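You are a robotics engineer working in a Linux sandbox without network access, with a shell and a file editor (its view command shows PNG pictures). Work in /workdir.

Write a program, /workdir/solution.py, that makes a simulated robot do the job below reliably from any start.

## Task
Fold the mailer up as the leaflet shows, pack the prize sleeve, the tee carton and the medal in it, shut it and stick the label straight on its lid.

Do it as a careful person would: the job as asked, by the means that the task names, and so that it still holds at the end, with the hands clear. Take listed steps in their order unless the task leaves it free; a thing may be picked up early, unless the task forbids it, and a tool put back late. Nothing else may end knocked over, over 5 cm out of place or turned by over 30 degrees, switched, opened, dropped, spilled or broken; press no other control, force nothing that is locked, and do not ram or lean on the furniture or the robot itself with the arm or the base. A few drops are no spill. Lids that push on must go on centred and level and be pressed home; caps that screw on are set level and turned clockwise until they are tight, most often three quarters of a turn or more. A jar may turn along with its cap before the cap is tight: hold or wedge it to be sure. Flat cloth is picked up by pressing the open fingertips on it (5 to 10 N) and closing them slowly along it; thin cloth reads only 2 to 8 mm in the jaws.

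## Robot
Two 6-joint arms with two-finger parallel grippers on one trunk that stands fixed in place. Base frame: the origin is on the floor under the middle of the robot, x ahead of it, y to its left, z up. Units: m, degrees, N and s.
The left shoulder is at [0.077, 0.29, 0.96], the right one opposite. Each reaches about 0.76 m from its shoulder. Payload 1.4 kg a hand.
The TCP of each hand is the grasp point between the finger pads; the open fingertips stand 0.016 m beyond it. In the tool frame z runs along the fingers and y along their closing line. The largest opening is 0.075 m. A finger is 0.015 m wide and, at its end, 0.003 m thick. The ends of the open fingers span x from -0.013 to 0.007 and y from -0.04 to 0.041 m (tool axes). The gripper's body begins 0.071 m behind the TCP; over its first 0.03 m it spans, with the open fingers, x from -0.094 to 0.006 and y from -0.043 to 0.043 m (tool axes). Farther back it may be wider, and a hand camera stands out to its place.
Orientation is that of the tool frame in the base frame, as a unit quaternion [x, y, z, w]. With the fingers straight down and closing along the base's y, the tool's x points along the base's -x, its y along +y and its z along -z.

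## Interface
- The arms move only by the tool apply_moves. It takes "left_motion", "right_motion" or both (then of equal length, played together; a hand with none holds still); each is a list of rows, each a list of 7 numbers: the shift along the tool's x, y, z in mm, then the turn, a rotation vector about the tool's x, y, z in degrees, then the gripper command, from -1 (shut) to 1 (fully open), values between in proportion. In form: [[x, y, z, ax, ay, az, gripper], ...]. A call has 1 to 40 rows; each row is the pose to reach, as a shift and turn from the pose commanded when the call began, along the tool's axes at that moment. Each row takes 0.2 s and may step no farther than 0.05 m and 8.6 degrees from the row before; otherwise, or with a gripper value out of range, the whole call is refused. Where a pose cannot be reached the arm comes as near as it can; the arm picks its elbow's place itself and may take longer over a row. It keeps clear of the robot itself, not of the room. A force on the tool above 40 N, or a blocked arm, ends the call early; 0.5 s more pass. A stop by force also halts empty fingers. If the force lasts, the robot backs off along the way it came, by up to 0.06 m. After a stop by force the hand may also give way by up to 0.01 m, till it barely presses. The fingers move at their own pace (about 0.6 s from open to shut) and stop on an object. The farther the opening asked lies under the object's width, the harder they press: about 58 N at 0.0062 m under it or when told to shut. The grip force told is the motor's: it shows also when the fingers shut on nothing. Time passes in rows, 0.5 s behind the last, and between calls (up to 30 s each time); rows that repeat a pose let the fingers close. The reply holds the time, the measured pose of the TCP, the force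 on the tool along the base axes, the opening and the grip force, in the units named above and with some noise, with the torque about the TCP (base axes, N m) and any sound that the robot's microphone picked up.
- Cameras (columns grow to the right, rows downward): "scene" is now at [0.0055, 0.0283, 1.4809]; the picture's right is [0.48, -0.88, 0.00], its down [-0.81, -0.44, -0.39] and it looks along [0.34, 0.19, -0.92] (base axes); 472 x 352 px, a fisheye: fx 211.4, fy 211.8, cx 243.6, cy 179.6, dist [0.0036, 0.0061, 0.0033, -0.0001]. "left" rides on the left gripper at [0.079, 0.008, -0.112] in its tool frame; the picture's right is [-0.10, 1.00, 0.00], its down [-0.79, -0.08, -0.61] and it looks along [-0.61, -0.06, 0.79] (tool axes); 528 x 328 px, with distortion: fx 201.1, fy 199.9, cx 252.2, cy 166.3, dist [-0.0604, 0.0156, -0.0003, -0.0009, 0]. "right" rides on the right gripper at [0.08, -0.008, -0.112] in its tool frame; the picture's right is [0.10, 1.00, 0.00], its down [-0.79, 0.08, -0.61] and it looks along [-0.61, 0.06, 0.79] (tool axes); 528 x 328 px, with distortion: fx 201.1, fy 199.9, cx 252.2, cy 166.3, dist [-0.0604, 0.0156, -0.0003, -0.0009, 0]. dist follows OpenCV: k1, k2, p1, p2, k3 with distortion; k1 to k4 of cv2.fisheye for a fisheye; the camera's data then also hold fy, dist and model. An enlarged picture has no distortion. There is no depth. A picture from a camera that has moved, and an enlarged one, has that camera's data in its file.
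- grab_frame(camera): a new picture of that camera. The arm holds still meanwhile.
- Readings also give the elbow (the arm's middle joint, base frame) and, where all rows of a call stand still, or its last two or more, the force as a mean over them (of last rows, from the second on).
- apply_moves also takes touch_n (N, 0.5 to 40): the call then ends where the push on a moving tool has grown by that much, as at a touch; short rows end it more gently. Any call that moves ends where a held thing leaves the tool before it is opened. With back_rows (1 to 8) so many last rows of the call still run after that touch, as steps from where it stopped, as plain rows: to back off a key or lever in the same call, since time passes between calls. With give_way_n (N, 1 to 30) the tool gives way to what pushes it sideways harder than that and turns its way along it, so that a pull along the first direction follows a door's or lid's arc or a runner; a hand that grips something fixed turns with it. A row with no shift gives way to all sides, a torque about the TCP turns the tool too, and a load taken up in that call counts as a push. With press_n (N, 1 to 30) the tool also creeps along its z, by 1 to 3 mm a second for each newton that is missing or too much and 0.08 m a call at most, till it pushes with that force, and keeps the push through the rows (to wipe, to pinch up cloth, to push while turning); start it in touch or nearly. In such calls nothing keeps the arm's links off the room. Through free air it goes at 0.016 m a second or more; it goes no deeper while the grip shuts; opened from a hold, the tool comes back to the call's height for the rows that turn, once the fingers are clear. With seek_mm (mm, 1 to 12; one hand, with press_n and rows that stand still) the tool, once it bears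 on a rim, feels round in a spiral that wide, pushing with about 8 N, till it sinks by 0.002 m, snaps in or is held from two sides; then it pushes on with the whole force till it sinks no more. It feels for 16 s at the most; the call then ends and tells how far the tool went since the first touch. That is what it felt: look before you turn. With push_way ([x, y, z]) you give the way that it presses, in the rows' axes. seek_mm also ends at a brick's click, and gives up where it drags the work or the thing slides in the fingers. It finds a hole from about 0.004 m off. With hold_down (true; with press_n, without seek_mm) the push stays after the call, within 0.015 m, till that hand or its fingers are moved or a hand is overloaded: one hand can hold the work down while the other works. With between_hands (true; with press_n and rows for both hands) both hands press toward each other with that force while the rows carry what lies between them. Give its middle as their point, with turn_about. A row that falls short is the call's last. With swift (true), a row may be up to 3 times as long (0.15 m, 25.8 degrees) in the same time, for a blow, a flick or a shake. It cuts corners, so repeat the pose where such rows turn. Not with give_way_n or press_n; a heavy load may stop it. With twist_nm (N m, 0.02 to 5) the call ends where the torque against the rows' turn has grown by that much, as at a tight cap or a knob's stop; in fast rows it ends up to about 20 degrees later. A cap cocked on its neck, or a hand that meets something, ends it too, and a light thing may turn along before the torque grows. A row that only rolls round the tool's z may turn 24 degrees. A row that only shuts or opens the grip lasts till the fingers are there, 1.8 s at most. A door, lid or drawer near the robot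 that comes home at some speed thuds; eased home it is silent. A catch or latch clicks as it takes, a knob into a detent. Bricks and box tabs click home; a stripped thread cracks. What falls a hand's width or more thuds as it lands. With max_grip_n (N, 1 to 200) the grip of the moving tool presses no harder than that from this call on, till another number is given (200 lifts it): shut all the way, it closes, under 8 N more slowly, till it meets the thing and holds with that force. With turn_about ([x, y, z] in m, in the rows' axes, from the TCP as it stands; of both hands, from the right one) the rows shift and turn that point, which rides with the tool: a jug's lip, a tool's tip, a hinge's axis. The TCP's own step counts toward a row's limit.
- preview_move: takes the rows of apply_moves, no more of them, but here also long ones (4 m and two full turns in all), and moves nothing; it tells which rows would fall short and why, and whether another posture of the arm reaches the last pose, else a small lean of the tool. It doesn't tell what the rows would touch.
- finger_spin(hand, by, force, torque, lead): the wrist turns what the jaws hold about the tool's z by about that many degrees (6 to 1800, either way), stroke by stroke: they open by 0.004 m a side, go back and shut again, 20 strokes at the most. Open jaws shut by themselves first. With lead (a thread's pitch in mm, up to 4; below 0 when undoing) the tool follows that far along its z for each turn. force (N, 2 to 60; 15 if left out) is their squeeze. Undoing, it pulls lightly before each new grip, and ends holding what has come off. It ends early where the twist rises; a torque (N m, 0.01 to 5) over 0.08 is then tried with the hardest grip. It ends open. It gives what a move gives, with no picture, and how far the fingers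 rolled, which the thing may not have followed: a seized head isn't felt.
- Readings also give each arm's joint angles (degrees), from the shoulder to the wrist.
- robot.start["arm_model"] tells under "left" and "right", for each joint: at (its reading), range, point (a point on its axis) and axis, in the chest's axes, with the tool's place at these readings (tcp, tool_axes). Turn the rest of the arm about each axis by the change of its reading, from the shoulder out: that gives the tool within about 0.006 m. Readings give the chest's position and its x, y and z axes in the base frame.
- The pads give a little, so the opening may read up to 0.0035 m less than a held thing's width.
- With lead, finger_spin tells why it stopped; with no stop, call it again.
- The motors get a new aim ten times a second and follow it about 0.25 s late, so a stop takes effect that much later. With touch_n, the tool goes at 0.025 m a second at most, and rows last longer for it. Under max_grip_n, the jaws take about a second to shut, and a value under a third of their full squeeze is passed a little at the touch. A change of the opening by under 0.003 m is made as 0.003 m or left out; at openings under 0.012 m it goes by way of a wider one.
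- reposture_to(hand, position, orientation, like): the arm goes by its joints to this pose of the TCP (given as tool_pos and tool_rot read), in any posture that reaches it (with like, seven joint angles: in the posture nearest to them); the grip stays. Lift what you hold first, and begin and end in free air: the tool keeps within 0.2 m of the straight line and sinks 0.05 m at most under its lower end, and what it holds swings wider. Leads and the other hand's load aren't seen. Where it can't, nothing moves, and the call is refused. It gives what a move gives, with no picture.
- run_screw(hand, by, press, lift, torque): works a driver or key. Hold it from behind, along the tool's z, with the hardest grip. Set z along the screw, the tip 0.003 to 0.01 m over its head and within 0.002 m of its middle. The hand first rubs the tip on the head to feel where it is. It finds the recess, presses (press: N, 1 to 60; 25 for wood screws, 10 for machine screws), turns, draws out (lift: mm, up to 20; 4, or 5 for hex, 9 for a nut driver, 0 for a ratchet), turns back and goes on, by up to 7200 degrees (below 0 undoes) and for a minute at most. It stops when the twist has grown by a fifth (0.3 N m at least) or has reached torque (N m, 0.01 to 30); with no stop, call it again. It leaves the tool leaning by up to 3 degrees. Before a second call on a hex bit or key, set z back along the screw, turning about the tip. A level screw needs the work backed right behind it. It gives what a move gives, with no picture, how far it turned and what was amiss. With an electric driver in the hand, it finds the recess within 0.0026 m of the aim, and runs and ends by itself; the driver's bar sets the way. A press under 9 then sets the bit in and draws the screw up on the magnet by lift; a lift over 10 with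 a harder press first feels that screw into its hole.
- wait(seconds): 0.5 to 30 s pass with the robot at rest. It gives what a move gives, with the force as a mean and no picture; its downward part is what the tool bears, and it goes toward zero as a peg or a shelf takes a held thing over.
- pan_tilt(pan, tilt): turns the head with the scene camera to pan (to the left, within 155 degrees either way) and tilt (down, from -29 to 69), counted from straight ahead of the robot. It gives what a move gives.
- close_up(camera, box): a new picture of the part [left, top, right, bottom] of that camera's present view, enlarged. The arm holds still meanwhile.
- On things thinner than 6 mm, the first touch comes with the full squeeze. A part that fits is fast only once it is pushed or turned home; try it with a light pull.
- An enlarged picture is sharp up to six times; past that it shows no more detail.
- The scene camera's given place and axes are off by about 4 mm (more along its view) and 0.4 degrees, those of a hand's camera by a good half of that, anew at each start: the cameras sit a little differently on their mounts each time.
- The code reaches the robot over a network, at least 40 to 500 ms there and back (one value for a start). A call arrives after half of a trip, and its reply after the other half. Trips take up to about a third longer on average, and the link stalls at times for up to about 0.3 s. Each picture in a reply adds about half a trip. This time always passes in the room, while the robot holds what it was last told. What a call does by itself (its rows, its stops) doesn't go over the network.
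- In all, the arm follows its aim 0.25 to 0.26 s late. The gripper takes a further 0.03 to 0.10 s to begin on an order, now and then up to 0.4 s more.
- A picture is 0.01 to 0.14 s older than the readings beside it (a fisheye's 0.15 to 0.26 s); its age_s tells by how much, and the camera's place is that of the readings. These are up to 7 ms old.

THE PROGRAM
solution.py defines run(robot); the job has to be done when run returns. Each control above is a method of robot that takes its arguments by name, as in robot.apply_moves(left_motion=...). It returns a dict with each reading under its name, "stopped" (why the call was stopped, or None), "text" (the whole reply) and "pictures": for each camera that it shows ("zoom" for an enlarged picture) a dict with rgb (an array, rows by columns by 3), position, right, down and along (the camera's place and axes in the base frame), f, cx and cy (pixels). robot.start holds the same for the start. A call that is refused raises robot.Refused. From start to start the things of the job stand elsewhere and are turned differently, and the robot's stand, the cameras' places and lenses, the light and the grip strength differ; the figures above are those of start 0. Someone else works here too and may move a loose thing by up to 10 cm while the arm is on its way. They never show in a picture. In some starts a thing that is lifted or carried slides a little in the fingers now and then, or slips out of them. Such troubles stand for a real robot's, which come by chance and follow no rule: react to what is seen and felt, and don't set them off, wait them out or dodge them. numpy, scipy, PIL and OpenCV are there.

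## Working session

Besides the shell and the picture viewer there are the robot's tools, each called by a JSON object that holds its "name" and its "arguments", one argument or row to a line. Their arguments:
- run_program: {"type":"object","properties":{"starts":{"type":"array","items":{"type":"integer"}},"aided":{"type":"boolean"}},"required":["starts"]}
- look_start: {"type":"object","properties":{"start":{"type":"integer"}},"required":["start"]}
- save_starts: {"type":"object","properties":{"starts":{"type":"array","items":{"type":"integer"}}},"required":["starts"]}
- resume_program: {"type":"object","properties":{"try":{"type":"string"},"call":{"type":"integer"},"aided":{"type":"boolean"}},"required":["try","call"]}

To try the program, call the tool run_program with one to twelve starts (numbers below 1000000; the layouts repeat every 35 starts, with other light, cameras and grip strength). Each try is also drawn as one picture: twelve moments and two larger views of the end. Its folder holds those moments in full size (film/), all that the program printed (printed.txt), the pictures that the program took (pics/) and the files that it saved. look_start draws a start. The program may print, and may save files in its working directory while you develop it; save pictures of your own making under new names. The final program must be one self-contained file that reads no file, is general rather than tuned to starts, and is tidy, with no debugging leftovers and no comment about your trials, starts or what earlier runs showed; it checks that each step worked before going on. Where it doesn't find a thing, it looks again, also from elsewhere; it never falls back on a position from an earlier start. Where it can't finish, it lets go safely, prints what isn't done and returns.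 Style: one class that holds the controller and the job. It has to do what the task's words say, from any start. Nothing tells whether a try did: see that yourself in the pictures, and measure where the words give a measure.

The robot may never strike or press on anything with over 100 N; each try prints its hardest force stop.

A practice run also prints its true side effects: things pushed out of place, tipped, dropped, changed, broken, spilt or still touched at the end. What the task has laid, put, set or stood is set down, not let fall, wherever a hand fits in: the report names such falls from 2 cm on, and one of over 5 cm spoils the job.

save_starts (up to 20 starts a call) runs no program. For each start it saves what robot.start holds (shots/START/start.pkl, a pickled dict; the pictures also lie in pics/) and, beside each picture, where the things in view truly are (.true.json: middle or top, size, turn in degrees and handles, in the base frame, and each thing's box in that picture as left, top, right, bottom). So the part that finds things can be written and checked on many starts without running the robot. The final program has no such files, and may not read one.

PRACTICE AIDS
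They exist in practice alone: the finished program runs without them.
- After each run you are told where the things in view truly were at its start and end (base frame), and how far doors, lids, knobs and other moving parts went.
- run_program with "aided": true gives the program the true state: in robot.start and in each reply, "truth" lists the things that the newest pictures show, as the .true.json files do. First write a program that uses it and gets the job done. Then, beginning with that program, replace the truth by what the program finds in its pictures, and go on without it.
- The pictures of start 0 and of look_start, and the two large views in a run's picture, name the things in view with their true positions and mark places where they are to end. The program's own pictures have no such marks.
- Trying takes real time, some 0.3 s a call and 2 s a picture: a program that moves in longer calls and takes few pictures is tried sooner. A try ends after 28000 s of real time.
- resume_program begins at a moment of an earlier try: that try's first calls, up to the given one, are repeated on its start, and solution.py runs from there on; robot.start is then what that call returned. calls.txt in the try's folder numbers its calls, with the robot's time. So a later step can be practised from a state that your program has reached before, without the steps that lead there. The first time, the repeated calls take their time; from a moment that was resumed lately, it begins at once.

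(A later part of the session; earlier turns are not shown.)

View /tmp/ends156.png

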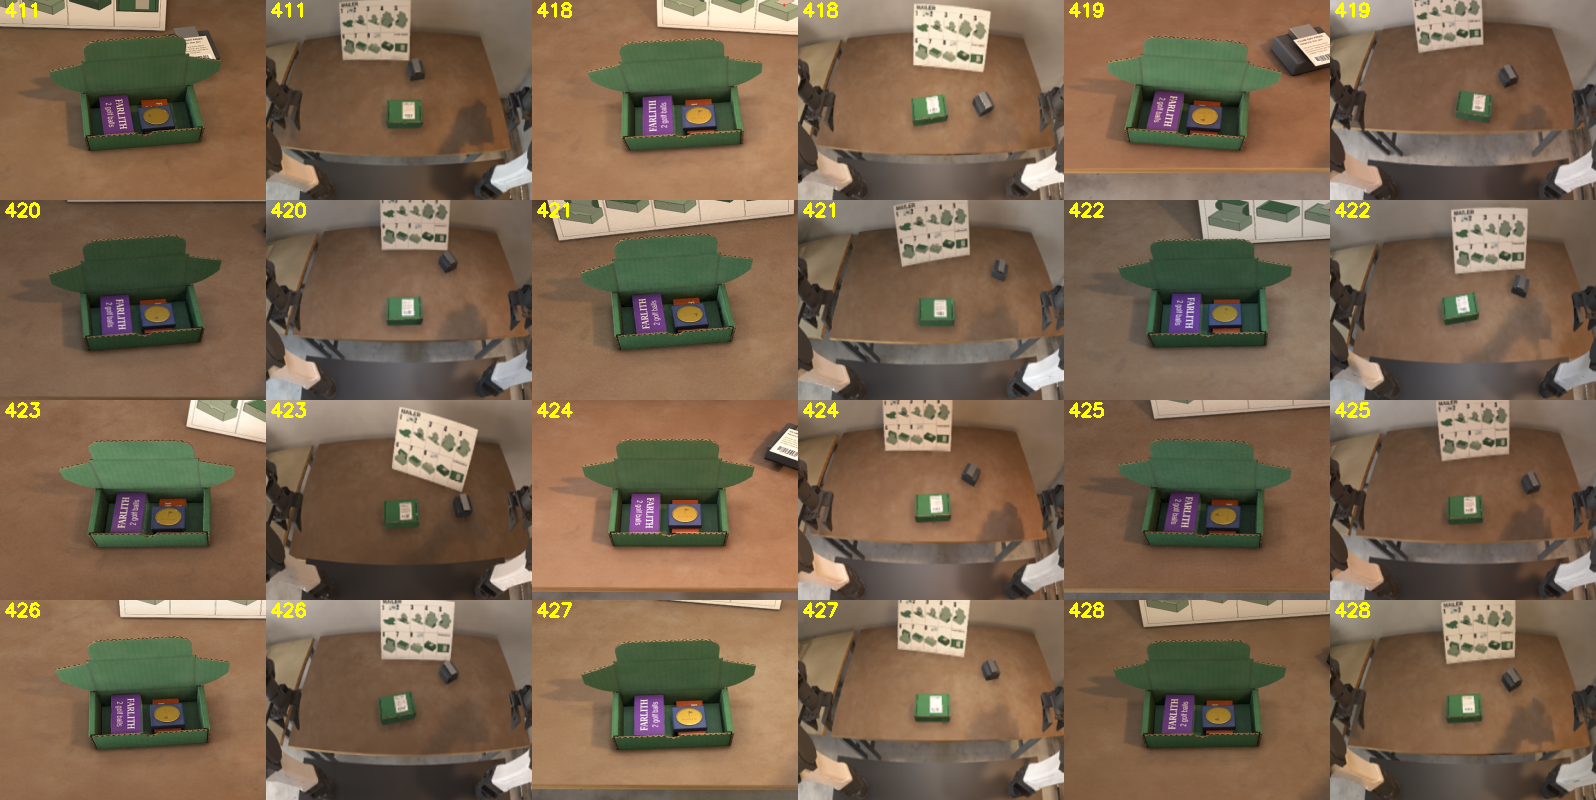

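View /tmp/shut156.png

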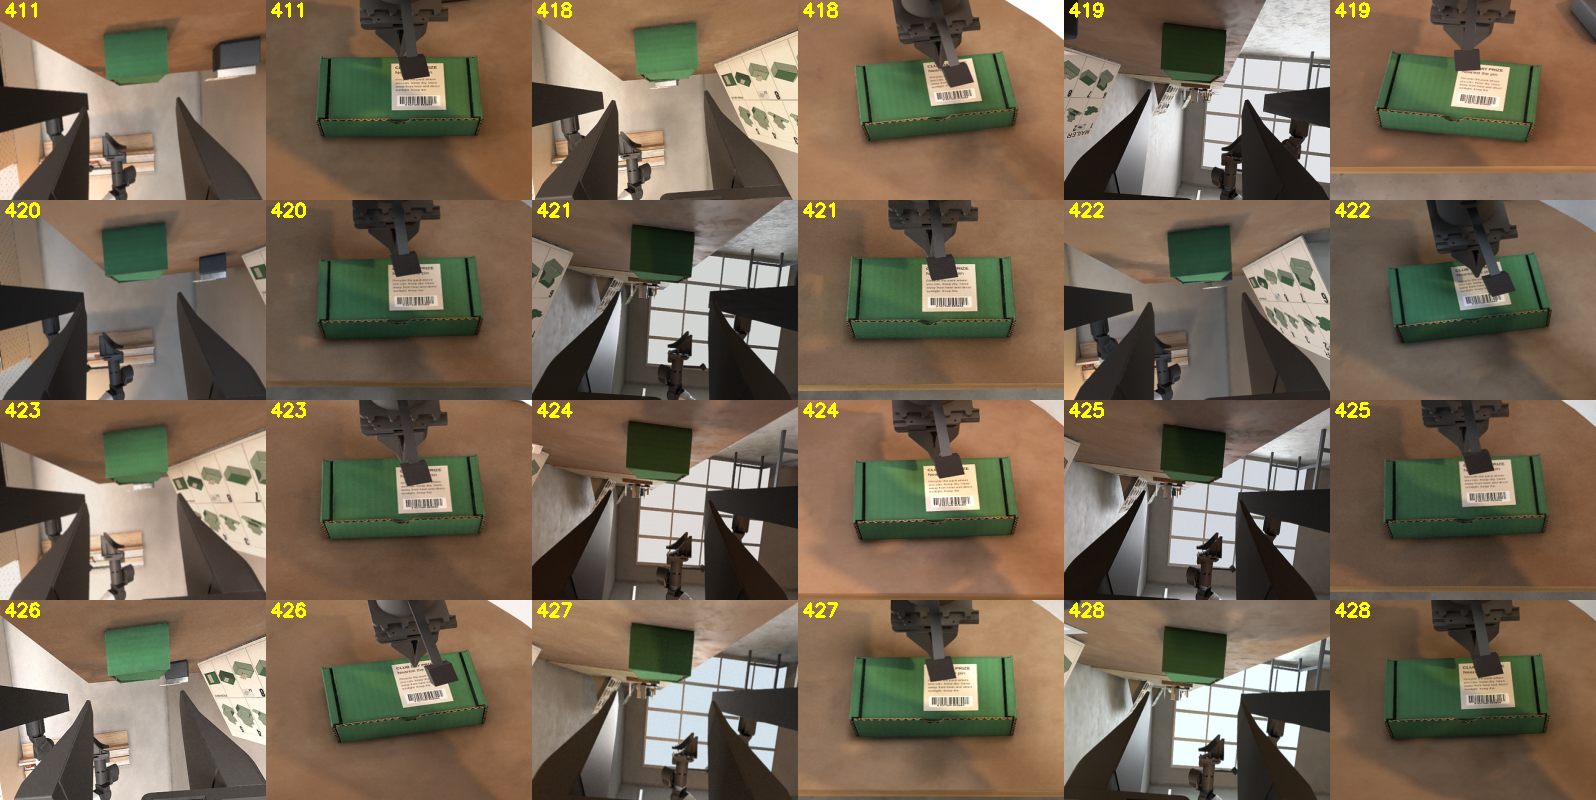

